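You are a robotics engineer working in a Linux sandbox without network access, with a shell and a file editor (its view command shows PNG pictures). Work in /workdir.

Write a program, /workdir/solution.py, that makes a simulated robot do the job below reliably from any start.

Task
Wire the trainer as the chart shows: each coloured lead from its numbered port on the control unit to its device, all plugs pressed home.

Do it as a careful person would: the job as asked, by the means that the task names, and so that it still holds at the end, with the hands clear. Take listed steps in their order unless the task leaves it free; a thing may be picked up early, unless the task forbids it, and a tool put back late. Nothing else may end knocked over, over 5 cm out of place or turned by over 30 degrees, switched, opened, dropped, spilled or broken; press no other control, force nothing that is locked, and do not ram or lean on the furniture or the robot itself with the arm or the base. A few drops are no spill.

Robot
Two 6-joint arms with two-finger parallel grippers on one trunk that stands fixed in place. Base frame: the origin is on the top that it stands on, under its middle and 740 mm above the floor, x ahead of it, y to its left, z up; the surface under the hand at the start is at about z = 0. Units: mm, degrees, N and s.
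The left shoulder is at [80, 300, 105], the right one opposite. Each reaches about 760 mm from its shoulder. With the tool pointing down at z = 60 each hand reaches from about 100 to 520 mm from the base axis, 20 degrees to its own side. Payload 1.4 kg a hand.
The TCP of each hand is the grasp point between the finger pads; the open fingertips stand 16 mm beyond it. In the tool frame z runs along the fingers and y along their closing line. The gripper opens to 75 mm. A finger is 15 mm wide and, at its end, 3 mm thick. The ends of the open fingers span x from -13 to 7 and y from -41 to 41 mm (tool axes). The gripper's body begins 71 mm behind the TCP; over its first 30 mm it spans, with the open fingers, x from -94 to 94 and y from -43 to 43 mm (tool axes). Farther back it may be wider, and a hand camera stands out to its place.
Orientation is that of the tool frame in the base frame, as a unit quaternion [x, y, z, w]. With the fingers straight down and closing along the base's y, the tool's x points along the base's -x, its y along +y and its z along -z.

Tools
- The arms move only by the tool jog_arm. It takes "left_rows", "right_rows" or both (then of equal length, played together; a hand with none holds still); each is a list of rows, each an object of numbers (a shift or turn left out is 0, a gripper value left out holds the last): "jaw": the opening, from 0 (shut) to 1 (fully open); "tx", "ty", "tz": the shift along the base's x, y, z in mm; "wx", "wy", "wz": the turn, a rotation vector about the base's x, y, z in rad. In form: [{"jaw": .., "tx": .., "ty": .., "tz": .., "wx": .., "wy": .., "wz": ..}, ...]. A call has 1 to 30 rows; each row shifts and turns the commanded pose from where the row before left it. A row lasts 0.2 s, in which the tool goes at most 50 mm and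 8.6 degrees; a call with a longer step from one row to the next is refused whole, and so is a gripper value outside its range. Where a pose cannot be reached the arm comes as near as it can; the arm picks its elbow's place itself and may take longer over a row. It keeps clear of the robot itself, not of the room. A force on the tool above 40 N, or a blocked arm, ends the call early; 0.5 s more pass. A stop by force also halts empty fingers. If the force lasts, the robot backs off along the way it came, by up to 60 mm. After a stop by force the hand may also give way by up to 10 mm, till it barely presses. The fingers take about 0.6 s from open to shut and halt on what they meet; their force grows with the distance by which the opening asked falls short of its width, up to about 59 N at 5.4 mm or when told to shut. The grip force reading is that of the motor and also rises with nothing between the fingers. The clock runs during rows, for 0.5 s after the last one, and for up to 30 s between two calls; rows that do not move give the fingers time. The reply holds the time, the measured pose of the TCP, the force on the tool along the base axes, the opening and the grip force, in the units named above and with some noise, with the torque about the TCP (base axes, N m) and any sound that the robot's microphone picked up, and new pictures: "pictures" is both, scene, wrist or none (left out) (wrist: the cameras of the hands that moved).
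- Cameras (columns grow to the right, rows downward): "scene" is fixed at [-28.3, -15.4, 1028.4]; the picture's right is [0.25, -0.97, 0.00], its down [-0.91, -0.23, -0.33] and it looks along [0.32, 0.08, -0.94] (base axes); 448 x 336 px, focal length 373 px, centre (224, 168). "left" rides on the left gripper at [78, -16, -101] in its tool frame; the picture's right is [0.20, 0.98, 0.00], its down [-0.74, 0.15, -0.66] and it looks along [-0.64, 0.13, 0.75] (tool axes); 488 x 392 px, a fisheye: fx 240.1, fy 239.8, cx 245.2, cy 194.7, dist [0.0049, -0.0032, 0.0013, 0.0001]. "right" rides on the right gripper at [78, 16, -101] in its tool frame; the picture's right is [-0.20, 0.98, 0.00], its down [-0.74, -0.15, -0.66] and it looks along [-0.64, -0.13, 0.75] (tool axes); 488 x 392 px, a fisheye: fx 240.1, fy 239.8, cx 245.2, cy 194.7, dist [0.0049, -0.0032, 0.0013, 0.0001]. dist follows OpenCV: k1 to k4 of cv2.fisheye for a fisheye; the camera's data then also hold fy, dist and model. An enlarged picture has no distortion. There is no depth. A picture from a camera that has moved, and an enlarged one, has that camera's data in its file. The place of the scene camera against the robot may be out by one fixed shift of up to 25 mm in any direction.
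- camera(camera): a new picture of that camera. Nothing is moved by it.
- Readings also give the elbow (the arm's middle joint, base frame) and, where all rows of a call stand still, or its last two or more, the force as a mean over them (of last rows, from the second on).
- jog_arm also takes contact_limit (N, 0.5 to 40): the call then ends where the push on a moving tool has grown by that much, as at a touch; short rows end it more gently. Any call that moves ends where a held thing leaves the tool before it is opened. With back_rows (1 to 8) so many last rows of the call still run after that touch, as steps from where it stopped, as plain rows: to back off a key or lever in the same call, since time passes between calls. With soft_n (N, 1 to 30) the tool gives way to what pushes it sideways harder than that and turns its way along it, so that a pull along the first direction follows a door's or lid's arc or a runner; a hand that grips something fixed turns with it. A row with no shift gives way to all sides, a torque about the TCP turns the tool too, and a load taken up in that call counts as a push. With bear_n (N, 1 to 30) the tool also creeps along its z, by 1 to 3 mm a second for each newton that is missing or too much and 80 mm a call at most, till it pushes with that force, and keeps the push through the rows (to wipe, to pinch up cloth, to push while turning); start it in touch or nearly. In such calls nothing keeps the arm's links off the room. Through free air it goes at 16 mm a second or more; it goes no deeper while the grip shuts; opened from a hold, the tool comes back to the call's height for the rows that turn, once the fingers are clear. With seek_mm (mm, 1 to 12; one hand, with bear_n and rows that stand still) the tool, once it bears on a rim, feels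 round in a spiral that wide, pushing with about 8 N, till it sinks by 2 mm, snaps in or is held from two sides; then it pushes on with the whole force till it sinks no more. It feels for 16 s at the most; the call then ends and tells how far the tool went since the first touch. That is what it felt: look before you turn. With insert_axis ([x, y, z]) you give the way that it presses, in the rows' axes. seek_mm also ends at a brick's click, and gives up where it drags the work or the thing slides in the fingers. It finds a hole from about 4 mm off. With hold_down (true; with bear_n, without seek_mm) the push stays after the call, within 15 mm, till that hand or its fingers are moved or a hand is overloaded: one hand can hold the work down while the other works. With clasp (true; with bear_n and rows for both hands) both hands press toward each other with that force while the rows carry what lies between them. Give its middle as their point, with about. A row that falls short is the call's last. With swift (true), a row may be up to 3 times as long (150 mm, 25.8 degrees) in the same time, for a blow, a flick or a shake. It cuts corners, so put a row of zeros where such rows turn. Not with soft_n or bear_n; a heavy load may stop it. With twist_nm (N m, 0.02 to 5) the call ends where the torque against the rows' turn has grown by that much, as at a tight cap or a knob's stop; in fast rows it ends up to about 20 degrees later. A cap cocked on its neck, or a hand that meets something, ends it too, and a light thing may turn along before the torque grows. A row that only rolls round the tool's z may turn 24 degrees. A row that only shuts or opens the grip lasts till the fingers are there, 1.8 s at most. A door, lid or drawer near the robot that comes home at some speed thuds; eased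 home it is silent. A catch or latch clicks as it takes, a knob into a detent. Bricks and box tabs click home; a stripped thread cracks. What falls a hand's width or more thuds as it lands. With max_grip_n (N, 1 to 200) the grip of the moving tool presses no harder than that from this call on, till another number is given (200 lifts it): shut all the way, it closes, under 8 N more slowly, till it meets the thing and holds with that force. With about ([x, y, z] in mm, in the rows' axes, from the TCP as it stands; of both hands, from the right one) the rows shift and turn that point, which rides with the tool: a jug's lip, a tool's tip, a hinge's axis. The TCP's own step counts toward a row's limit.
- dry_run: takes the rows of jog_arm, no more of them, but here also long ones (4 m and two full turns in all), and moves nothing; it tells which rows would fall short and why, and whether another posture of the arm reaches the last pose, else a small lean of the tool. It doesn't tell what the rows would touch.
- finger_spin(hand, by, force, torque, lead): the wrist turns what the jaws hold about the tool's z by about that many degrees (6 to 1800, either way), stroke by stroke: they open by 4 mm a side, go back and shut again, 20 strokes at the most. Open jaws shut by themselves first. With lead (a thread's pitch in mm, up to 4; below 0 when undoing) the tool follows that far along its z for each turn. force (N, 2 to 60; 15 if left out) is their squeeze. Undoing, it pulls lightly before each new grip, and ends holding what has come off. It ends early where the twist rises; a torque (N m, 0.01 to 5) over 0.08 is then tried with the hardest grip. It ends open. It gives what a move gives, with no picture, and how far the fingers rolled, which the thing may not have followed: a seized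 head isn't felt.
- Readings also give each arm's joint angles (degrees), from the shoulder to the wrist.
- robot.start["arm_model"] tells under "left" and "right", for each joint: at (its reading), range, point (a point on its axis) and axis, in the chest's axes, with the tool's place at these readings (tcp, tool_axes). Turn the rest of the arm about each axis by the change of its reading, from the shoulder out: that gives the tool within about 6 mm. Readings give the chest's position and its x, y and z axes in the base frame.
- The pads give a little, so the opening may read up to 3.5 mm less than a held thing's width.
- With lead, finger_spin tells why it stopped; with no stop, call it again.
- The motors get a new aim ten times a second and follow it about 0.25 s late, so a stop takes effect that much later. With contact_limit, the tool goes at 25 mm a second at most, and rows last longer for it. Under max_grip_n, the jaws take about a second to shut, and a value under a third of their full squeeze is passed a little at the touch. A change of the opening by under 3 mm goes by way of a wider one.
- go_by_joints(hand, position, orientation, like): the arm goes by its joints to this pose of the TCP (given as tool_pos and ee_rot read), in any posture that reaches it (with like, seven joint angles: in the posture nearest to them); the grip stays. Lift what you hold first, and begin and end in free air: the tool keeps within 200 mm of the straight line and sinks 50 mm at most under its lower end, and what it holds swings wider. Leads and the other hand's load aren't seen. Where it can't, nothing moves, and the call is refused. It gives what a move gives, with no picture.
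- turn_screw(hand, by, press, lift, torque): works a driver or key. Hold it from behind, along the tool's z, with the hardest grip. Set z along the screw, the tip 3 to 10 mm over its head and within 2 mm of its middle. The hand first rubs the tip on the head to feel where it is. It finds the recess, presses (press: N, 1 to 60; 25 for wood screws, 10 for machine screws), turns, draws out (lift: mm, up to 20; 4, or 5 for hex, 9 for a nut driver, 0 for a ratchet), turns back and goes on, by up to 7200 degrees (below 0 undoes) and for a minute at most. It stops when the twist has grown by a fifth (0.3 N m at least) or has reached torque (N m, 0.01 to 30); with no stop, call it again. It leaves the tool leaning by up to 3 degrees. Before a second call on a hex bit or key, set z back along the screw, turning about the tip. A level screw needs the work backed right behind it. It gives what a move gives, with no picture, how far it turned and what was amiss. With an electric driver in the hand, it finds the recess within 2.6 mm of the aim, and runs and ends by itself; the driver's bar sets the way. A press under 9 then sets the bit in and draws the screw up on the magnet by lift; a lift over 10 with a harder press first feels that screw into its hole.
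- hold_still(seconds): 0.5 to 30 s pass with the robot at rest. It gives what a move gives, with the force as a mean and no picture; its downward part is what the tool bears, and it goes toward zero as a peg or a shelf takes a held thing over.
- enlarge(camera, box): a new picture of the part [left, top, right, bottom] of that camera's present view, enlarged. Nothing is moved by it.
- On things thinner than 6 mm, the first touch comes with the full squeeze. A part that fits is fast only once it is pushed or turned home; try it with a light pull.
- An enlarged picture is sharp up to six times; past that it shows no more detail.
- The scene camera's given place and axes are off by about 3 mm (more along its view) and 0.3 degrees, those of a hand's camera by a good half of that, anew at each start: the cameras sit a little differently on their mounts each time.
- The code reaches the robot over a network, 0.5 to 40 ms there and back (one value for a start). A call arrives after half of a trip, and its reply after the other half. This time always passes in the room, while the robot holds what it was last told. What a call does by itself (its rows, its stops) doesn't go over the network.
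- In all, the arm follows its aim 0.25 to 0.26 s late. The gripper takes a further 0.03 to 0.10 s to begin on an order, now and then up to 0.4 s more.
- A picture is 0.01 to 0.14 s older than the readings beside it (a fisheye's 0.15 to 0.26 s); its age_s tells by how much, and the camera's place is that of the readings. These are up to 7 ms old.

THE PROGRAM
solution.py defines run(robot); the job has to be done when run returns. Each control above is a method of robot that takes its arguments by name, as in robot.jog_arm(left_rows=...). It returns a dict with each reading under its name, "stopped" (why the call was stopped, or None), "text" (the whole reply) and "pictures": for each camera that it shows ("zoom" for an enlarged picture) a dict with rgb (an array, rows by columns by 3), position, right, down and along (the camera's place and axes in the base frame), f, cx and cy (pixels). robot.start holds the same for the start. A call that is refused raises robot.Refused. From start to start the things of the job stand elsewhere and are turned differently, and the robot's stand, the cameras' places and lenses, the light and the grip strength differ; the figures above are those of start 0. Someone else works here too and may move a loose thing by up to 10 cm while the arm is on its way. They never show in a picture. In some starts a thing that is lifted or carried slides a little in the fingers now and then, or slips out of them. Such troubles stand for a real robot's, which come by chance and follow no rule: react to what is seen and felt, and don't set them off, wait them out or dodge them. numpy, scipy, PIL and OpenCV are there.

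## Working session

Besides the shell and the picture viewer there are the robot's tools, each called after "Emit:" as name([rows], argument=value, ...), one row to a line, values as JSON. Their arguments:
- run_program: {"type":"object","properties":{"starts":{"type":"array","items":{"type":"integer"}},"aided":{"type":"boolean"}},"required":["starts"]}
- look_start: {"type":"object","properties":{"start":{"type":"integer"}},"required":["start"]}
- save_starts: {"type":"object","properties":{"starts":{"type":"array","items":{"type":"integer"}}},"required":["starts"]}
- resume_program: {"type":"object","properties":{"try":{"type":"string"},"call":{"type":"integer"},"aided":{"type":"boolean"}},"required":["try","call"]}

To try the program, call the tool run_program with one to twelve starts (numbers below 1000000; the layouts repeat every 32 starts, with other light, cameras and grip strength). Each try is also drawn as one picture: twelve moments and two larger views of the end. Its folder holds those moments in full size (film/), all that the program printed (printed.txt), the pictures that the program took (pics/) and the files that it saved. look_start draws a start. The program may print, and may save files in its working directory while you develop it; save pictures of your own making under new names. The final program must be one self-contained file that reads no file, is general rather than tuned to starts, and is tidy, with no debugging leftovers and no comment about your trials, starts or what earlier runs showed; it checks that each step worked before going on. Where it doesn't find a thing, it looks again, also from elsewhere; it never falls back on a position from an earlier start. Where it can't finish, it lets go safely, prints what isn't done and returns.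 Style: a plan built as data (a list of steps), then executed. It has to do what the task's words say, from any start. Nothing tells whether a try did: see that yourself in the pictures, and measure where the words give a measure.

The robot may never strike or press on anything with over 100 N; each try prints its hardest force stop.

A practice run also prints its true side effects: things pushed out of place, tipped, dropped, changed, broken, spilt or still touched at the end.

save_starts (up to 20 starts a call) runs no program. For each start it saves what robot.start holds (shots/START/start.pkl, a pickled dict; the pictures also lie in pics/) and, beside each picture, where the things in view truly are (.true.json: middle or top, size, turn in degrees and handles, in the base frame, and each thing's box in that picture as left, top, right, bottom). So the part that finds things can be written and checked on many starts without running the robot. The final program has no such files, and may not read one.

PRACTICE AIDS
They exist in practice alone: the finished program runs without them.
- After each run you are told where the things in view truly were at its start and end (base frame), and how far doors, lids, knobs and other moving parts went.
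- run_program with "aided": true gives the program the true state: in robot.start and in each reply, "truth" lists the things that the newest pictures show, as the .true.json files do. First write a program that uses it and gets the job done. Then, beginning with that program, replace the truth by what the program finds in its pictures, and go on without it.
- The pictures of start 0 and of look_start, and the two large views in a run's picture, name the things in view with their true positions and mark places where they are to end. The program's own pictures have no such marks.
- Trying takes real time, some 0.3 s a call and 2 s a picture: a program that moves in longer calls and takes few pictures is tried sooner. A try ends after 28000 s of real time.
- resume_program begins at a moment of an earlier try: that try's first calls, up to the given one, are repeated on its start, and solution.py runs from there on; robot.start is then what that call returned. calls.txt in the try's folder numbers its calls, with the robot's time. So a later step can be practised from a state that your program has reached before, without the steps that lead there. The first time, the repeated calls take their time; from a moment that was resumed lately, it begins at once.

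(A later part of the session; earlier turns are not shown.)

```bash
cd /workdir && cat src/g_plan.py src/g_view.py
```

```text
# ---------------------------------------------------------------- planning

# The two ends of a lead follow each other, the left one first. A place is x, y and heading of a plug.
ENDS = [(colour, socket) for colour, *sockets in CHART for socket in sorted(sockets, key=SOCKET_Y.get, reverse=True)]
HOME_PLACES = np.array([(HOME_DEPTH - TIP[0], SOCKET_Y[socket], 0) for _, socket in ENDS])
SPOTS = np.array([(x, y, 0.0) for x in range(-230, -70, 25) for y in range(-380, 401, 20)])
HERE, HOME = len(SPOTS), len(SPOTS) + 1
CABLE_LENGTH, CABLE_POINTS, NARROWEST, WIDEST = 380.0, 30, 70.0, 300.0
MAP_CORNER, MAP_SIZE, CELL = np.array([-400.0, -465.0]), np.array([392, 930]), 3
DOUBT = 7.0  # By how much more a plug or cable may be off when it is only foreseen.

# Costs, where a plain move costs 1.
SWITCHING, HALF_WIRED, COVERING, COVERED, CLEARING = 0.6, 2.5, 1.0, 3.0, 3.5
CURLING, HOOKED, BURYING = 5.0, 9.0, 10.0

# `under[a, b]` tells that lead a passes under lead b, and `links[a, b]` is the sum of the signs of those
# crossings. Carrying a plug of a cannot change that sum. If both sums are not 0, the leads are hooked.
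Layout = collections.namedtuple("Layout", "places loose cables under links")
# A plan is a list of steps. A step's `outcome` holds the places of all plugs as they are foreseen after it.
Step = collections.namedtuple("Step", "action hand end hold target outcome")
# One way to move a plug, with the costs of taking it from and of laying it at each of its places.
Way = collections.namedtuple("Way", "end hand hold heading take lay")
# A part of a plan, with how each lead lies after it, what it costs and, as `score`, about what the whole will.
Draft = collections.namedtuple("Draft", "score paid lies under links bother steps")

# For each order of wiring: whether lead a comes before lead b.
ORDERS = np.array([np.less.outer(ranks, ranks) for ranks in itertools.permutations(range(len(CHART)))], np.float32)


def backward(places):
    """The ways in which the cables leave plugs at these places."""
    return -np.stack([np.cos(np.radians(places[..., 2])), np.sin(np.radians(places[..., 2]))], -1)


def spines(places):
    """Points along the middle of plugs at these places."""
    return places[..., None, :2] + backward(places)[..., None, :] * np.array([[-10], [4], [18]])


def cable_course(a, b):
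    """Where cables are expected to lie between plugs at the places a and b."""
    ways = backward(a), backward(b)
    boots = [end[:, :2] + 26 * way for end, way in zip((a, b), ways)]
    gap = np.linalg.norm(boots[1] - boots[0], axis=1, keepdims=True)
    slack = 0.6 * np.sqrt(np.maximum(CABLE_LENGTH ** 2 - gap ** 2, 0))
    inward = 0.36 * np.clip((gap - 90) / 150, 0, 1) * (boots[1] - boots[0])
    inward[:, 1] += 0.8 * np.maximum(100 - abs(a[:, 1] - b[:, 1]), 0)
    t = np.linspace(0, 1, CABLE_POINTS - 2)[:, None, None]
    curve = ((1 - t) ** 3 * boots[0] + 3 * (1 - t) ** 2 * t * (boots[0] + slack * ways[0] + inward)
             + 3 * (1 - t) * t ** 2 * (boots[1] + slack * ways[1] - inward) + t ** 3 * boots[1])
    return np.concatenate([a[None, :, :2], curve, b[None, :, :2]]).swapaxes(0, 1)


def crossings(course, other):
    """For each pair of segments of two courses: 1 if the other crosses to the left, -1 if to the right, else 0."""
    def passing(line, points):
        left = np.diff(line, axis=-2)[..., ::-1] * np.float32([-1, 1])
        return np.diff(np.int8(left @ points.swapaxes(-1, -2) > (left * line[..., :-1, :]).sum(-1, keepdims=True)))
    return passing(course, other) * abs(passing(other, course)).swapaxes(-1, -2)


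def cells(points):
    """Where these points are in a map of distances."""
    index = np.clip((points[..., :2] - MAP_CORNER) // CELL, 0, MAP_SIZE // CELL - 1).astype(np.int32)
    return index[..., 1] * (MAP_SIZE[0] // CELL) + index[..., 0]


def distances_to(*courses):
    """A map of the table that tells how far the nearest of these courses is."""
    image = np.ones(MAP_SIZE[::-1] // CELL, np.uint8)
    cv2.polylines(image, [((course - MAP_CORNER) // CELL).astype(np.int32) for course in courses], False, 0)
    return CELL * cv2.distanceTransform(image, cv2.DIST_L2, 5).ravel()


def within(distance, reach):
    """Rises from 0 to 1 as a distance comes within reach."""
    return expit((reach - distance) / 3)


class Shadow:
    """How a lead that lies so is in the way of others."""

    def __init__(self, places, cable, doubt):
        self.to_cable, self.to_plugs = distances_to(cable) - doubt, distances_to(*spines(places)) - doubt

    def hinders(self, pinches, doubt=0, by_cable=3):
        """The cost of closing the fingers at these cells."""
        return np.maximum(4 * within(self.to_plugs[pinches], 26 + doubt),
                          by_cable * within(self.to_cable[pinches], 17 + doubt))

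    def meets(self, cables, doubt):
        """How surely each cable, given by its cells, crosses this lead, and how surely it lies by a plug of it."""
        return within(self.to_cable[cables].min(-1), 7 + doubt), within(self.to_plugs[cables].min(-1), 17 + doubt)


def shadows_of(layout):
    return [Shadow(layout.places[2 * k:2 * k + 2], cable, 0) for k, cable in enumerate(layout.cables)]


def hindrance(layout, end, hold):
    """For each lead, what it adds to the cost of taking a plug with this hold."""
    pinch = cells(layout.places[end, :2] - hold.along * backward(layout.places[end]))
    return np.array([(k != end // 2) * shadow.hinders(pinch, 0, 3 if hold.along or layout.under[end // 2, k] else 1.5)
                     for k, shadow in enumerate(shadows_of(layout))])


WIRED = np.array([distances_to(course) for course in cable_course(HOME_PLACES[::2], HOME_PLACES[1::2])])


class Lead:
    """All ways in which one lead may lie, with each plug on a spot, where it is now or in its socket."""

    def __init__(self, index, layout):
        ends = [2 * index, 2 * index + 1]
        self.places = np.array([np.vstack([SPOTS, layout.places[end], HOME_PLACES[end]]) for end in ends])
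        (x, y), now = np.moveaxis(self.places[0, :, None, :2] - self.places[1, :, :2], -1, 0), HOME - layout.loose[ends]
        allowed = (np.hypot(x, y) < WIDEST) & (y >= NARROWEST)
        allowed[tuple(now)] = True
        self.pairs = np.argwhere(allowed)
        self.now = (self.pairs == now).all(1).argmax()
        self.plugs, self.loose = self.places[[0, 1], self.pairs], self.pairs != HOME
        self.cables, self.shadows = np.float32(cable_course(self.plugs[:, 0], self.plugs[:, 1])), {}
        still = np.exp(-((self.plugs - self.plugs[self.now])[..., :2] ** 2).sum(2) / 120 ** 2)
        kept = still @ np.linspace((1, 0), (0, 1), CABLE_POINTS).T * self.loose.any(1, keepdims=True)
        self.cables += kept[..., None] * (layout.cables[index] - self.cables[self.now])
        self.cables[self.now] = layout.cables[index]
        self.cells, self.doubt = cells(self.cables), DOUBT * (np.arange(len(self.pairs)) != self.now)
        to_cable, to_plugs = WIRED[:, self.cells].min(2), WIRED[:, cells(spines(self.plugs))].min((2, 3))
        self.blocks = within(np.minimum(to_cable - 7, to_plugs - 17), DOUBT + self.doubt).T * self.loose.any(1)[:, None]
        self.blocks[:, index] = 0
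        travel = abs(self.plugs - HOME_PLACES[ends])[..., 1]
        self.to_go = (1.2 * np.maximum(1, 0.5 + travel / 200) * self.loose).sum(1)

        # Carrying a plug far from its mate drags that along or, if it is plugged in, tugs at it.
        mates, spread = self.plugs[:, ::-1, :2], np.hypot(x, y)[allowed][:, None]
        lowered = np.stack([behind(self.plugs[..., 0]), self.plugs[..., 1]], -1)
        tug = np.linalg.norm(lowered - mates, axis=-1) * self.loose
        self.strain = np.where(self.loose[:, ::-1], (np.maximum(spread - 230, 0) / 90) ** 2, 9 * (tug > WIDEST))
        self.strain += np.maximum(-365 - self.cables[..., 0].min(1, keepdims=True), 0) / 40
        self.dragged = cells(mates + unit(lowered - (60, 0) - mates) * 0.35 * np.maximum(spread - 170, 0)[..., None])

        # A plug that is laid close beside and behind its mate makes the cable curl.
        lag = mates[..., 0] - self.plugs[..., 0]
        self.strain += CURLING * np.clip((lag + 5) / 30, 0, 1) * np.clip((150 - y[allowed][:, None]) / 30, 0, 1)

    def shadow(self, lie):
        if lie not in self.shadows:
            self.shadows[lie] = Shadow(self.plugs[lie], self.cables[lie], self.doubt[lie])
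        return self.shadows[lie]

    def search(self, start, ways, arriving, most):
        """Finds the cheapest moves from one lie to all others, up to `most` of them.

        Gives the costs, and a function that tells the moves to a lie: each as its way and the pair that it ends in.
        """
        arrive = np.full((2, HOME + 1, HOME + 1), np.inf, np.float32)
        arrive[0, self.pairs[:, 0], self.pairs[:, 1]], arrive[1, self.pairs[:, 1], self.pairs[:, 0]] = arriving.T
        tables = [np.full(arrive.shape[1:], np.inf, np.float32)]
        tables[0][tuple(self.pairs[start])] = 0
        for _ in range(most):
            tables.append(tables[-1].copy())
            for way in ways:
                before, after = (table.T if way.end % 2 else table for table in tables[-2:])
                taken = (before + way.take[:, None]).min(0)
                np.minimum(after, taken + way.lay[:, None] + arrive[way.end % 2], out=after)

        def moves_to(lie):
            pair, moves = self.pairs[lie].copy(), []
            for after, before in itertools.pairwise(tables[::-1]):
                if after[tuple(pair)] < before[tuple(pair)]:
                    costs = np.array([(before[pair[0]] if way.end % 2 else before[:, pair[1]])
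                                      + way.take + way.lay[pair[way.end % 2]]
                                      + arrive[way.end % 2][tuple(np.roll(pair, way.end % 2))] for way in ways])
                    choice, source = np.unravel_index(costs.argmin(), costs.shape)
                    moves.insert(0, (ways[choice], pair.copy()))
                    pair[ways[choice].end % 2] = source
            return moves
        return tables[-1][tuple(self.pairs.T)], moves_to


class Planner:
    """A beam search for the order in which leads are laid aside and wired, so that none is buried or tangled."""

    def __init__(self, hands, layout, setbacks, detours, busy):
        """`detours` are the ends laid down since one was plugged in, each with where it came from."""
        self.hands, self.layout, self.setbacks, self.detours, self.busy = hands, layout, setbacks, detours, busy
        self.haste = 1 + 0.2 * max(len(detours) - 12, 0)
        self.leads = [Lead(index, layout) for index in range(len(CHART))]
        self.ways = [list(self.ways_for(end)) for end in range(len(ENDS))]

    def ways_for(self, end):
        """The hands and holds that move a plug, with the costs of taking and of laying it at each of its places.

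        Holds other than the working one only take it where it is now and lay it nearby, to turn it or to free it.
        """
        places, here = self.leads[end // 2].places[end % 2], self.layout.places[end].round().tolist()
        unwelcome = np.maximum(-155 - places[:, 0], 0) / 75 + sum(
            within(np.linalg.norm(places[:, :2] - left, axis=1), 40) for its, left in self.detours if its == end)
        prices = {(hand, hold): self.haste + 0.6 * (hold != WORK_HOLD) + self.setbacks[end, hand.side, hold.along]
                  + (hold.yaw != 0) for hand in self.hands for hold in HOLDS
                  if self.layout.loose[end] and hand.can_take(*here, hold)}
        for hand in self.hands:
            stretch = np.maximum(-(places[:, 1] + hand.trainer[1, 3]) * hand.sign, 0) / 600
            reach = np.where([hand.can_take(x - 10, y, 0) for x, y, _ in SPOTS.tolist()], 0, np.inf)
            take = np.r_[reach + self.haste, prices.get((hand, WORK_HOLD), np.inf), np.inf]
            lay = np.r_[reach, np.inf, 0 if hand.can_plug_in(ENDS[end][1]) else np.inf]
            yield Way(end, hand, WORK_HOLD, 0, take + stretch, lay + stretch + unwelcome)
        totals = {key: price + hindrance(self.layout, end, key[1]).sum() for key, price in prices.items()}
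        plain = min(totals.get((hand, WORK_HOLD), np.inf) for hand in self.hands)
        for hand, hold in [key for key in sorted(totals, key=totals.get) if totals[key] < plain - 0.7][:3]:
            for heading in (-100, 100) if hold.yaw else (0,):
                turning = abs(wrapped(heading + hold.yaw) - wrapped(here[2] + hold.yaw))
                near = [turning < 150 and np.hypot(x - here[0], y - here[1]) < 130
                        and hand.can_take(x, y, heading, hold)
                        and any(other.can_take(x, y, heading) for other in self.hands) for x, y, _ in SPOTS.tolist()]
                take = np.where(np.arange(HOME + 1) == HERE, prices[hand, hold], np.inf)
                yield Way(end, hand, hold, heading, take, np.where(near + [False] * 2, unwelcome, np.inf))

    def options(self, draft, mine, shadows):
        """Searches the moves of one lead while the others lie still. A covered lead is moved only once.

        A plug is not laid where it was, nor far behind that, since its cable would bunch up.
        """
        lead, spot, covered = self.leads[mine], np.arange(HOME + 1) < HERE, draft.under[mine].any()
        ways, arriving = [], lead.strain.copy()
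        for way in self.ways[2 * mine] + self.ways[2 * mine + 1]:
            places = lead.places[way.end % 2]
            pinches = cells(places[:, :2] - way.hold.along * backward(places))
            take = sum(shadow.hinders(pinches, DOUBT * spot, 3 if way.hold.along or draft.under[mine, k] else 1.5)
                       for k, shadow in shadows.items())
            back, aside, _ = (lead.plugs[draft.lies[mine], way.end % 2] - places).T
            lay = np.maximum(back - (0 if covered else 40 + 0.4 * abs(aside)), 0) / 40
            lay += 2 * within(np.hypot(back, aside), 40) * (way.hold == WORK_HOLD)
            lay += sum(shadow.hinders(cells(places), DOUBT) + 0.1 * shadow.hinders(cells(places), 3 * DOUBT)
                       for shadow in shadows.values())
            ways.append(way._replace(take=np.float32(way.take + take), lay=np.float32(way.lay + lay * spot)))
        for shadow in shadows.values():
            worse = shadow.hinders(lead.dragged) - shadow.hinders(lead.cells[:, [-1, 0]])
            arriving += 0.6 * np.maximum(worse, 0) * lead.loose[:, ::-1]
        return lead.search(draft.lies[mine], ways, arriving, 1 if covered else 7)

    def outlook(self, lies, bother):
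        """About what is left to pay for these lies. `bother[a, b]` tells how surely lead b hinders moving lead a."""
        loose = np.stack(np.broadcast_arrays(*[lead.loose[lie] for lead, lie in zip(self.leads, lies)]), 1)
        blocks = np.stack(np.broadcast_arrays(*[lead.blocks[lie] for lead, lie in zip(self.leads, lies)]), 1)
        bother = bother * loose.any(2)[..., None]
        waits = np.maximum(self.haste * CLEARING * bother, BURYING * blocks.swapaxes(1, 2))
        waits = np.float32(waits * loose.any(2)[..., None] * loose.any(2)[:, None])
        clearing = np.minimum(waits.transpose(2, 0, 1) @ ORDERS.transpose(2, 1, 0), self.haste * CLEARING).sum(0).min(1)
        return (self.haste * sum(lead.to_go[lie] for lead, lie in zip(self.leads, lies)) + clearing
                + HOOKED / 2 * (bother * ~loose.all(2)[:, None]).sum((1, 2)))

    def grow(self, draft, mine):
        """The most promising drafts in which one more lead has been wired or laid elsewhere."""
        lead = self.leads[mine]
        shadows = {k: other.shadow(draft.lies[k]) for k, other in enumerate(self.leads) if k != mine}
        costs, moves_to = self.options(draft, mine, shadows)
        lies = np.flatnonzero((costs > 0) & (costs < np.inf))
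        costs = draft.paid + costs[lies] + COVERED * draft.under[mine].sum()
        costs += SWITCHING * (not draft.steps and mine != self.busy)
        costs += HALF_WIRED * (lead.loose[lies].sum(1) == 1) * (not draft.under[mine].any())
        under, links, bother = (np.repeat(table[None], len(lies), 0)
                                for table in (draft.under, draft.links, draft.bother))

        def signs(k, chosen):
            return crossings(lead.cables[lies[chosen]], self.leads[k].cables[draft.lies[k]]).sum(-1)
        for k, shadow in shadows.items():
            crossing, by_plugs = shadow.meets(lead.cells[lies], DOUBT)
            if draft.links[mine, k]:
                crossed = signs(k, np.s_[:])
                links[:, k, mine] = draft.links[mine, k] + crossed.sum(1)
                crossing = (links[:, k, mine] != 0) | (abs(crossed).sum(1) > abs(draft.links[mine, k]))
            elif draft.under[mine, k]:
                under[:, mine, k] = crossing > 0.5
            under[:, k, mine] = crossing > 0.5
            hindered = shadow.hinders(lead.cells[lies][:, [0, -1]], 0, 1.5) * lead.loose[lies]
            bother[:, mine, k] = np.maximum(under[:, mine, k], hindered.max(1) / 4)
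            bother[:, k, mine] = np.maximum(crossing, by_plugs)
            if k in self.unwired(draft):
                costs += bother[:, k, mine] * np.where(lead.loose[lies].all(1), COVERING, BURYING)
        hooks = HOOKED * abs(links * links.swapaxes(1, 2))
        costs += hooks[:, mine].sum(1) / 2
        after = [lies if k == mine else lie for k, lie in enumerate(draft.lies)]
        scores = costs + self.outlook(after, bother) + hooks.sum((1, 2)) / 2
        traits = np.c_[lead.blocks[lies][:, self.unwired(draft)] > 0.5, lead.loose[lies]]
        kinds = traits @ 2 ** np.arange(traits.shape[1])
        order = scores.argsort()
        for n in {*order[np.sort(np.unique(kinds[order], return_index=True)[1])[:3]], *np.flatnonzero(kinds == 0)}:
            for k in shadows:
                links[n, k, mine] = (draft.links[mine, k] + signs(k, n).sum()) * under[n, k, mine]
            places = np.vstack([other.plugs[lie] for other, lie in zip(self.leads, draft.lies)])
            steps = list(draft.steps)
            for way, pair in moves_to(lies[n]):
                places[2 * mine:2 * mine + 2] = lead.places[[0, 1], pair]
                steps.append(Step("plug in" if pair[way.end % 2] == HOME else "lay down", way.hand, way.end, way.hold,
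                                  places[way.end] + (0, 0, way.heading), places.copy()))
            yield Draft(scores[n], costs[n], [lies[n] if k == mine else lie for k, lie in enumerate(draft.lies)],
                        under[n], links[n], bother[n], steps)

    def unwired(self, draft):
        return [k for k, lie in enumerate(draft.lies) if self.leads[k].loose[lie].any()]

    @staticmethod
    def best_of(drafts, count, greed=0.0):
        """The best drafts that differ from each other. No more than half of them end with the same lead."""
        chosen = []
        for draft in sorted(drafts, key=lambda draft: draft.score - greed * draft.paid):
            last, others = draft.steps[-1], [other.steps[-1] for other in chosen]
            if (all(abs(last.outcome - other.outcome)[:, :2].max() > 45 for other in others)
                    and sum(last.end // 2 == other.end // 2 for other in others) < count / 2):
                chosen.append(draft)
        return chosen[:count]

    def plan(self, width=8):
        """Each round wires one more lead, after laying others elsewhere up to six times."""
        hindered = [hindrance(self.layout, end, WORK_HOLD) * loose / 4 for end, loose in enumerate(self.layout.loose)]
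        bother = np.maximum(self.layout.under, np.maximum(hindered[::2], hindered[1::2]))
        beam = [Draft(0.0, 0.0, [lead.now for lead in self.leads], self.layout.under, self.layout.links, bother, [])]
        while True:
            drafts, further, left = beam, [], len(self.unwired(beam[0]))
            for _ in range(7):
                grown = [longer for draft in drafts for k in self.unwired(draft)
                         if not draft.steps or draft.steps[-1].end // 2 != k or draft.under[k].any()
                         for longer in self.grow(draft, k)]
                further = self.best_of(further + [draft for draft in grown if len(self.unwired(draft)) < left], width)
                limit = further[0].score + 1 if further else np.inf
                hopeful = [draft for draft in grown if len(self.unwired(draft)) == left and draft.score < limit]
                drafts = self.best_of(hopeful, width, 0.4)
            if not further:
                return beam[0]
            beam = further


# ---------------------------------------------------------------- following the cables

MAP_GRID = np.stack(np.meshgrid(*map(np.arange, MAP_CORNER, MAP_CORNER + MAP_SIZE), [2.0]), -1)[:, :, 0]
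PACE, BENDS = 5.0, np.linspace(-24, 24, 9)
BOOT_TINT = 0.4  # A black boot has no colour: it lies on top unless the other lead shows more than this.


def follow(tint, start, goal):
    """A cable's course over a map of its colour between two places: a beam search that bridges hidden stretches."""
    courses, scores, finished = start[None, None], np.zeros(1), []
    for left in np.arange(CABLE_LENGTH + 25, 0, -PACE):
        tips = np.repeat(courses[:, -1], len(BENDS), 0)
        tips[:, 2] += np.tile(BENDS, len(courses))
        tips[:, :2] += PACE * backward(tips)
        scores = (scores[:, None] - (BENDS / 34) ** 2).ravel() - 0.3
        scores += Picture.sample(tint, tips[None, :, :2] - MAP_CORNER + 0.5)[0]
        gaps = np.linalg.norm(tips[:, :2] - goal[:2], axis=1)
        order = np.argsort(0.2 * np.maximum(gaps - left, 0) - scores)
        cells = np.round(tips[order] / (4, 4, 15)) @ (1, 1e3, 1e6)
        kept = order[np.sort(np.unique(cells, return_index=True)[1])[:1200]]
        courses, scores = np.concatenate([courses[kept // len(BENDS)], tips[kept, None]], 1), scores[kept]
        if left < 130:
            totals = scores - 0.5 * gaps[kept] - abs(wrapped(tips[kept, 2] - goal[2] + 180)) / 30
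            finished.append((totals.max(), courses[totals.argmax(), :, :2]))
    return max(finished, key=lambda entry: entry[0])[1]


class Overview:
    """The fixed camera, which tells how the cables run and which passes over which."""

    def __init__(self, robot, trainer, plugs):
        """Finds the camera's true pose from where it sees the plugs that the hands have found."""
        self.robot, self.lens = robot, Picture(robot.camera(camera="scene")["pictures"]["scene"])
        self.back = inverse(self.lens.reading) @ trainer
        blobs = {colour: cv2.GaussianBlur(likeness(self.lens, colour), (0, 0), 1.5) for colour in HUES}
        for reach in (40, 6):
            shifts = np.stack(np.meshgrid(*[np.linspace(-reach, reach, 17)] * 3), -1).reshape(17, -1, 3)
            rated = []
            for yaw in np.linspace(-reach, reach, 9) / 10:
                seen = -(shifts ** 2).sum(2) / 2e4
                for end, pose in plugs.items():
                    pixels = self.pixels(carry(placed(yaw=yaw), pose[:3, 3]) + shifts)
                    seen += self.lens.sample(blobs[ENDS[end][0]], pixels)
                rated.append((seen.max(), placed(*shifts.reshape(-1, 3)[seen.argmax()], yaw)))
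            self.back = self.back @ max(rated, key=lambda entry: entry[0])[1]

    def pixels(self, points, picture=None):
        return (picture or self.lens).project(carry(self.back, points))

    def enlarge(self, xs, ys):
        """An enlarged picture of the table between these bounds, or else the whole view."""
        corners = np.clip(self.pixels(list(itertools.product(xs, ys, [0]))), 0, self.lens.size)
        box = np.r_[corners.min(0), corners.max(0)].astype(int)
        if min(box[2:] - box[:2]) < 20:
            return Picture(self.robot.camera(camera="scene")["pictures"]["scene"], self.lens.balance)
        return Picture(self.robot.enlarge(camera="scene", box=box.tolist())["pictures"]["zoom"], self.lens.balance)

    def boot_end(self, plug):
        """The place on the table's map at which a plug's cable is seen to begin."""
        eye, point = inverse(self.back)[:3, 3], carry(plug, (-BODY_LENGTH / 2 - BOOT_LENGTH, 0, 0))
        return np.r_[(eye + (point - eye) * (eye[2] - 2) / (eye[2] - point[2]))[:2], yaw_of(plug)]

    def courses(self, plugs):
        """Each cable's course from plug to plug, for the poses of all ends."""
        tints = np.zeros((len(CHART),) + MAP_GRID.shape[:2], np.float32)
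        for y in (-310, 0, 310):
            picture = self.enlarge((-350, -10), (y - 150, y + 150))
            pixels = self.pixels(MAP_GRID, picture)
            shown = picture.shows(pixels) & (abs(MAP_GRID[..., 1] - y) < 156)
            tints[:, shown] = [picture.sample(likeness(picture, colour), pixels)[shown] for colour, *_ in CHART]
        return [np.vstack([a[:2, 3], follow(cv2.GaussianBlur(np.pad(tint[:-1, :-1], (0, 1)), (0, 0), 1.2),
                                            self.boot_end(a), self.boot_end(b)), b[:2, 3]])
                for tint, a, b in zip(tints, plugs[::2], plugs[1::2])]

    def layout(self, plugs, loose):
        """How the leads lie, for the poses of all ends."""
        courses = self.courses(plugs)
        cables = [course[np.linspace(0, len(course) - 1, CABLE_POINTS).round().astype(int)] for course in courses]
        places = np.array([(*plug[:2, 3], yaw_of(plug)) for plug in plugs])
        return Layout(places, loose, cables, *self.layering(courses, loose))

    def layering(self, courses, loose):
        """Looks closely at each crossing that involves a loose lead, and gives a layout's `under` and `links`."""
        under, links, close_ups = np.zeros((len(CHART),) * 2, bool), np.zeros((len(CHART),) * 2, int), []
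        for a, b in itertools.combinations(range(len(CHART)), 2):
            signs = crossings(courses[a], courses[b]) * loose.reshape(-1, 2)[[a, b]].any()
            for i, j in np.argwhere(signs):
                (start, end), (other_start, other_end) = courses[a][i:i + 2], courses[b][j:j + 2]
                share = np.linalg.solve(np.c_[end - start, other_start - other_end], other_start - start)[0]
                x, y = start + share * (end - start)
                spot = np.array([[(x + dx, y + dy, 2) for dx in (-1, 0, 1) for dy in (-1, 0, 1)]])
                picture = next((seen for seen in close_ups if seen.shows(self.pixels(spot, seen), 8).all()), None)
                if picture is None:
                    picture = self.enlarge((x - 70, x + 70), (y - 70, y + 70))
                    close_ups.append(picture)
                tint_a, tint_b = (max(picture.sample(likeness(picture, CHART[k][0]), self.pixels(spot, picture)).mean(),
                                      BOOT_TINT * (not 1 < at < len(courses[k]) - 3)) for k, at in ((a, i), (b, j)))
                lower, upper, sign = (b, a, signs[i, j]) if tint_a > tint_b else (a, b, -signs[i, j])
                under[lower, upper] = True
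                links[lower, upper] += sign
        return under, links
```

```bash
cd /workdir && cat src/h_run.py; cat tools/build.py
```

```text
# ---------------------------------------------------------------- the job

# Poses of the left tool in the base frame: x, y, z, heading and tilt.
REST, PARK = (255, 290, 220, -25, 19), (230, 420, 250, 20, 32)
VIEWPOINTS = [(270, 150, 215, 0, 20), REST, (230, 150, 170, 0, 3), (290, 400, 180, 20, 8), (210, 230, 140, -50, -5)]
TABLE_VIEWS = [(235, 300, 150, 0, -4), (235, 200, 150, 0, -4), (230, 390, 150, 30, -4)]
MOST_PLANS, MOST_PRESSES = 60, 3


class Bench:
    """What is known of the leads, and the steps that change it."""

    def __init__(self, robot):
        self.robot, self.depths, self.plugs, self.layout, self.overview = robot, {}, {}, None, None
        self.hands = [Worker(robot, side, self.depths) for side in ("left", "right")]
        self.setbacks, self.presses, self.detours, self.busy = collections.Counter(), collections.Counter(), [], None

    def find_trainer(self):
        for hand in self.hands:
            for viewpoint in TABLE_VIEWS:
                hand.view_from(viewpoint)
                if hand.centre_camera():
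                    break
            for viewpoint in VIEWPOINTS:
                hand.view_from(viewpoint)
                if hand.find_trainer():
                    break
            else:
                raise Trouble(f"the {hand.side} camera does not find the trainer")
            hand.view_from(REST)

    def unplugged(self, colour):
        return [end for end, (its, socket) in enumerate(ENDS) if its == colour and socket not in self.depths]

    def sight_plugs(self, hands, colour, found):
        """Adds the loose plugs of one colour that these hands see to `found`, each with how well it is seen."""
        sightings = [(rating - apart(pose, hand.camera()) / 2500, pose, hand) for hand in hands for rating, pose
                     in lying_plugs(hand.pictures[0], hand.camera(), colour, (-200, 0), (260, 520)) if pose[0, 3] < -14]
        doubted = [end for end, _, _ in self.setbacks]
        known = [self.plugs[end] for end in self.unplugged(colour) if end in self.plugs and end not in doubted]
        for rating, pose, hand in sorted(sightings, key=lambda sighting: -sighting[0]):
            if rating < 0.3 or sum(share > 0.8 for _, share in found) >= len(self.unplugged(colour)):
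                break
            if any(apart(pose, other) < 14 and share > 0.8 for other, share in found):
                continue
            same = [old for old in known if apart(old, pose) < 4 and abs(old[:3, 0] @ pose[:3, 0]) > 0.96]
            if same and rating > 0.65:
                pose, share = same[0], 0.85
            else:
                pose, share = hand.make_out(hand.close_up(pose), colour, pose)
            twins = [other for other in found if apart(pose, other[0]) < 14]
            if share > max([0.45] + [its for _, its in twins]) and pose[0, 3] < -12 and pose[2, 3] < 27:
                found[:] = [other for other in found if apart(pose, other[0]) >= 14] + [(pose, share)]

    def survey(self):
        """Finds the loose plugs and the cables, from more viewpoints while a plug is missing."""
        found = {colour: [] for colour in HUES}
        for viewpoint in [REST] + [other for other in VIEWPOINTS if other != REST]:
            missing = [colour for colour in HUES
                       if sum(share > 0.65 for _, share in found[colour]) < len(self.unplugged(colour))]
            if not missing:
                break
            for hand in self.hands:
                hand.view_from(viewpoint)
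            hands = [hand for hand in self.hands if hand.look() or viewpoint == REST and hand.find_trainer()]
            for colour in missing:
                self.sight_plugs(hands, colour, found[colour])
        self.park()
        before, self.plugs = self.plugs, {}
        for colour in HUES:
            ends = self.unplugged(colour)
            poses = [pose for pose, _ in sorted(found[colour], key=lambda entry: -entry[1])[:len(ends)]]
            self.plugs.update(zip(ends, sorted(poses, key=lambda pose: -pose[1, 3])))
        for end, side, along in list(self.setbacks):
            if end not in self.plugs or end not in before or apart(before[end], self.plugs[end]) > 30:
                del self.setbacks[end, side, along]
        self.overview = self.overview or Overview(self.robot, self.hands[0].trainer, self.plugs)
        poses = [self.plugs.get(end, in_socket(socket)) for end, (_, socket) in enumerate(ENDS)]
        self.layout = self.overview.layout(poses, np.isin(np.arange(len(ENDS)), list(self.plugs)))

    def park(self, but=None):
        for hand in self.hands:
            if hand is not but:
                hand.view_from(PARK)

    def nearest_hand(self, y):
        return min(self.hands, key=lambda hand: abs(carry(hand.trainer, (0, y, 0))[1] - hand.pivots[0, 1]))

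    def inspect(self):
        """Measures from above how deep each plug sits that was plugged in, and forgets those that have come out."""
        seen = dict.fromkeys(self.depths, -np.inf)
        for aside, y in itertools.product((0, 30), (228, 0, -228)):
            group = [(colour, socket) for colour, socket in ENDS
                     if abs(SOCKET_Y[socket] - y) < 100 and seen.get(socket, HOME_DEPTH) < SEATED_DEPTH]
            if group:
                hand = self.nearest_hand(y)
                self.park(but=hand)
                hand.view_from(REST)
                hand.go(tool_pose(-35 - aside, y + aside, 140, 0, 10), stride=35.0)
                hand.look()
                seen.update({socket: max(seen[socket], hand.depth_in(socket, colour)) for colour, socket in group})
        self.depths.clear()
        self.depths.update({socket: depth for socket, depth in seen.items() if depth > -5})
        for hand in self.hands:
            hand.sounds.clear()

    def wiring_steps(self):
        """The steps that plug in the most. A lead that cannot be freed from under others is wired as it lies."""
        def plugged(steps):
            return sum(step.action == "plug in" for step in steps)
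        threaded, best = (self.layout.links != 0) & ~self.layout.loose.reshape(-1, 2).any(1), []
        for heeded in (True, ~threaded, False):
            layout = self.layout._replace(under=self.layout.under & heeded, links=self.layout.links * heeded)
            steps = Planner(self.hands, layout, self.setbacks, self.detours, self.busy).plan().steps
            best = max(best, steps, key=plugged)
            if plugged(best) == self.layout.loose.sum():
                break
        return best

    def make_plan(self):
        """The steps that are left. Plugs that sit too shallow in their sockets come first."""
        pressing = [Step("press home", self.nearest_hand(SOCKET_Y[socket]), end, WORK_HOLD, HOME_PLACES[end],
                         self.layout.places) for end, (_, socket) in enumerate(ENDS)
                    if self.depths.get(socket, HOME_DEPTH) < SEATED_DEPTH and self.presses[socket] < MOST_PRESSES]
        return pressing or self.wiring_steps()

    def press_again(self, step):
        hand, socket = step.hand, ENDS[step.end][1]
        plug = in_socket(socket, self.depths[socket])
        self.presses[socket] += 1
        hand.view_from(REST)
        hand.move(raised(plug @ grip(step.hold), HOVER), stride=35.0)
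        hand.look()
        hand.grasp(plug, step.hold, rolled=True)
        try:
            hand.see_held()
            self.depths[socket] = hand.press_home(socket)
        finally:
            if hand.held is not None:
                hand.let_go()

    def move_plug(self, step):
        hand, (colour, socket), covered = step.hand, ENDS[step.end], self.layout.under[step.end // 2].any()
        hand.view_from(REST)
        plug, in_the_way, away = hand.get_over(colour, self.plugs[step.end], step.hold)
        if in_the_way and self.setbacks[step.end, hand.side, step.hold.along] < 4:
            for other in self.hands:
                self.setbacks[step.end, other.side, step.hold.along] += 2
            raise Trouble(f"another lead lies in the way of the {colour} plug")
        hand.grasp(upright(plug), step.hold, on_edge(plug), 3.0 * away.any())
        try:
            hand.lift()
            if away.any() and hand.others_in(ON_BODY, hand.pictures[1], colour, hand.tool() @ hand.held) > 0.1:
                raise Trouble(f"another lead has come between the fingers with the {colour} plug")
            if step.action == "lay down":
                self.detours += [(step.end, plug[:2, 3])]
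                hand.lay(placed(*step.target[:2], BODY_HALF, step.target[2]), covered)
            else:
                hand.start_pin(socket, covered)
                self.depths[socket] = hand.press_home(socket)
                self.detours.clear()
        except Trouble:
            if hand.held is not None:
                hand.put_back(shifted(upright(plug), [min(25 * away[0], 0), 25 * away[1]]))
            raise

    def as_foreseen(self, done, coming):
        """Whether the coming step goes on with the same lead, which is still free and lies as the plan expected."""
        off = np.linalg.norm((self.layout.places - done.outcome)[:, :2], axis=1)
        return (coming.end // 2 == done.end // 2 and not self.layout.under[coming.end // 2].any()
                and np.delete(off, coming.end).max() < 16 and self.layout.loose[coming.end]
                and coming.hand.can_take(*self.layout.places[coming.end].round().tolist(), coming.hold)
                and hindrance(self.layout, coming.end, coming.hold).sum() < 0.5)

    def execute(self, plan):
        """Carries out a plan's steps in turn, till one fails or the leads lie otherwise than it expected."""
        actions = {"plug in": self.move_plug, "lay down": self.move_plug, "press home": self.press_again}
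        for step, coming in itertools.zip_longest(plan, plan[1:]):
            try:
                actions[step.action](step)
            except Trouble as trouble:
                print(f"Trying anew: {trouble}.")
                self.setbacks[step.end, step.hand.side, step.hold.along] += 1
                coming = None
            self.busy = (coming or step).end // 2
            step.hand.view_from(REST)
            if (any("pop" in hand.sounds for hand in self.hands) or len(self.depths) == len(ENDS)
                    or self.depths.get(ENDS[step.end][1], HOME_DEPTH) < SEATED_DEPTH):
                self.inspect()
            self.survey()
            if coming is None or not self.as_foreseen(step, coming):
                return

    def undone(self):
        return [f"{colour} lead in socket {socket}" for colour, socket in ENDS
                if self.depths.get(socket, 0) < SEATED_DEPTH]

    def work(self):
        """Plans and executes till no step is left."""
        self.find_trainer()
        self.survey()
        for _ in range(MOST_PLANS):
            plan = self.make_plan()
            if not plan:
                return
            self.execute(plan)
        raise Trouble("the steps do not get the job any further")


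def run(robot):
    bench = Bench(robot)
    try:
        bench.work()
        if bench.undone():
            print("No step is left, but not all is wired. Looking at everything anew.")
            bench.work()
    except (Trouble, robot.Refused) as trouble:
        print(f"Stopped: {trouble}.")
        for hand in bench.hands:
            if hand.held is not None:
                hand.let_go()
    bench.park()
    print("Not done: " + ", ".join(bench.undone()) if bench.undone() else "All leads are wired as the chart shows.")
import glob,sys
src=''.join(open(f).read() for f in sorted(glob.glob('/workdir/src/*.py')))
open('/workdir/tools/core.py','w').write(src)
if sys.argv[1:]==['tools/dev.py']: src=src.replace('                lower, upper, sign =','                _top(self,picture,x,y,a,b,tint_a,tint_b)\n                lower, upper, sign =')
if len(sys.argv)>1: open('/workdir/solution.py','w').write(src+(open(sys.argv[1]).read() if sys.argv[1]!='final' else ''))
```

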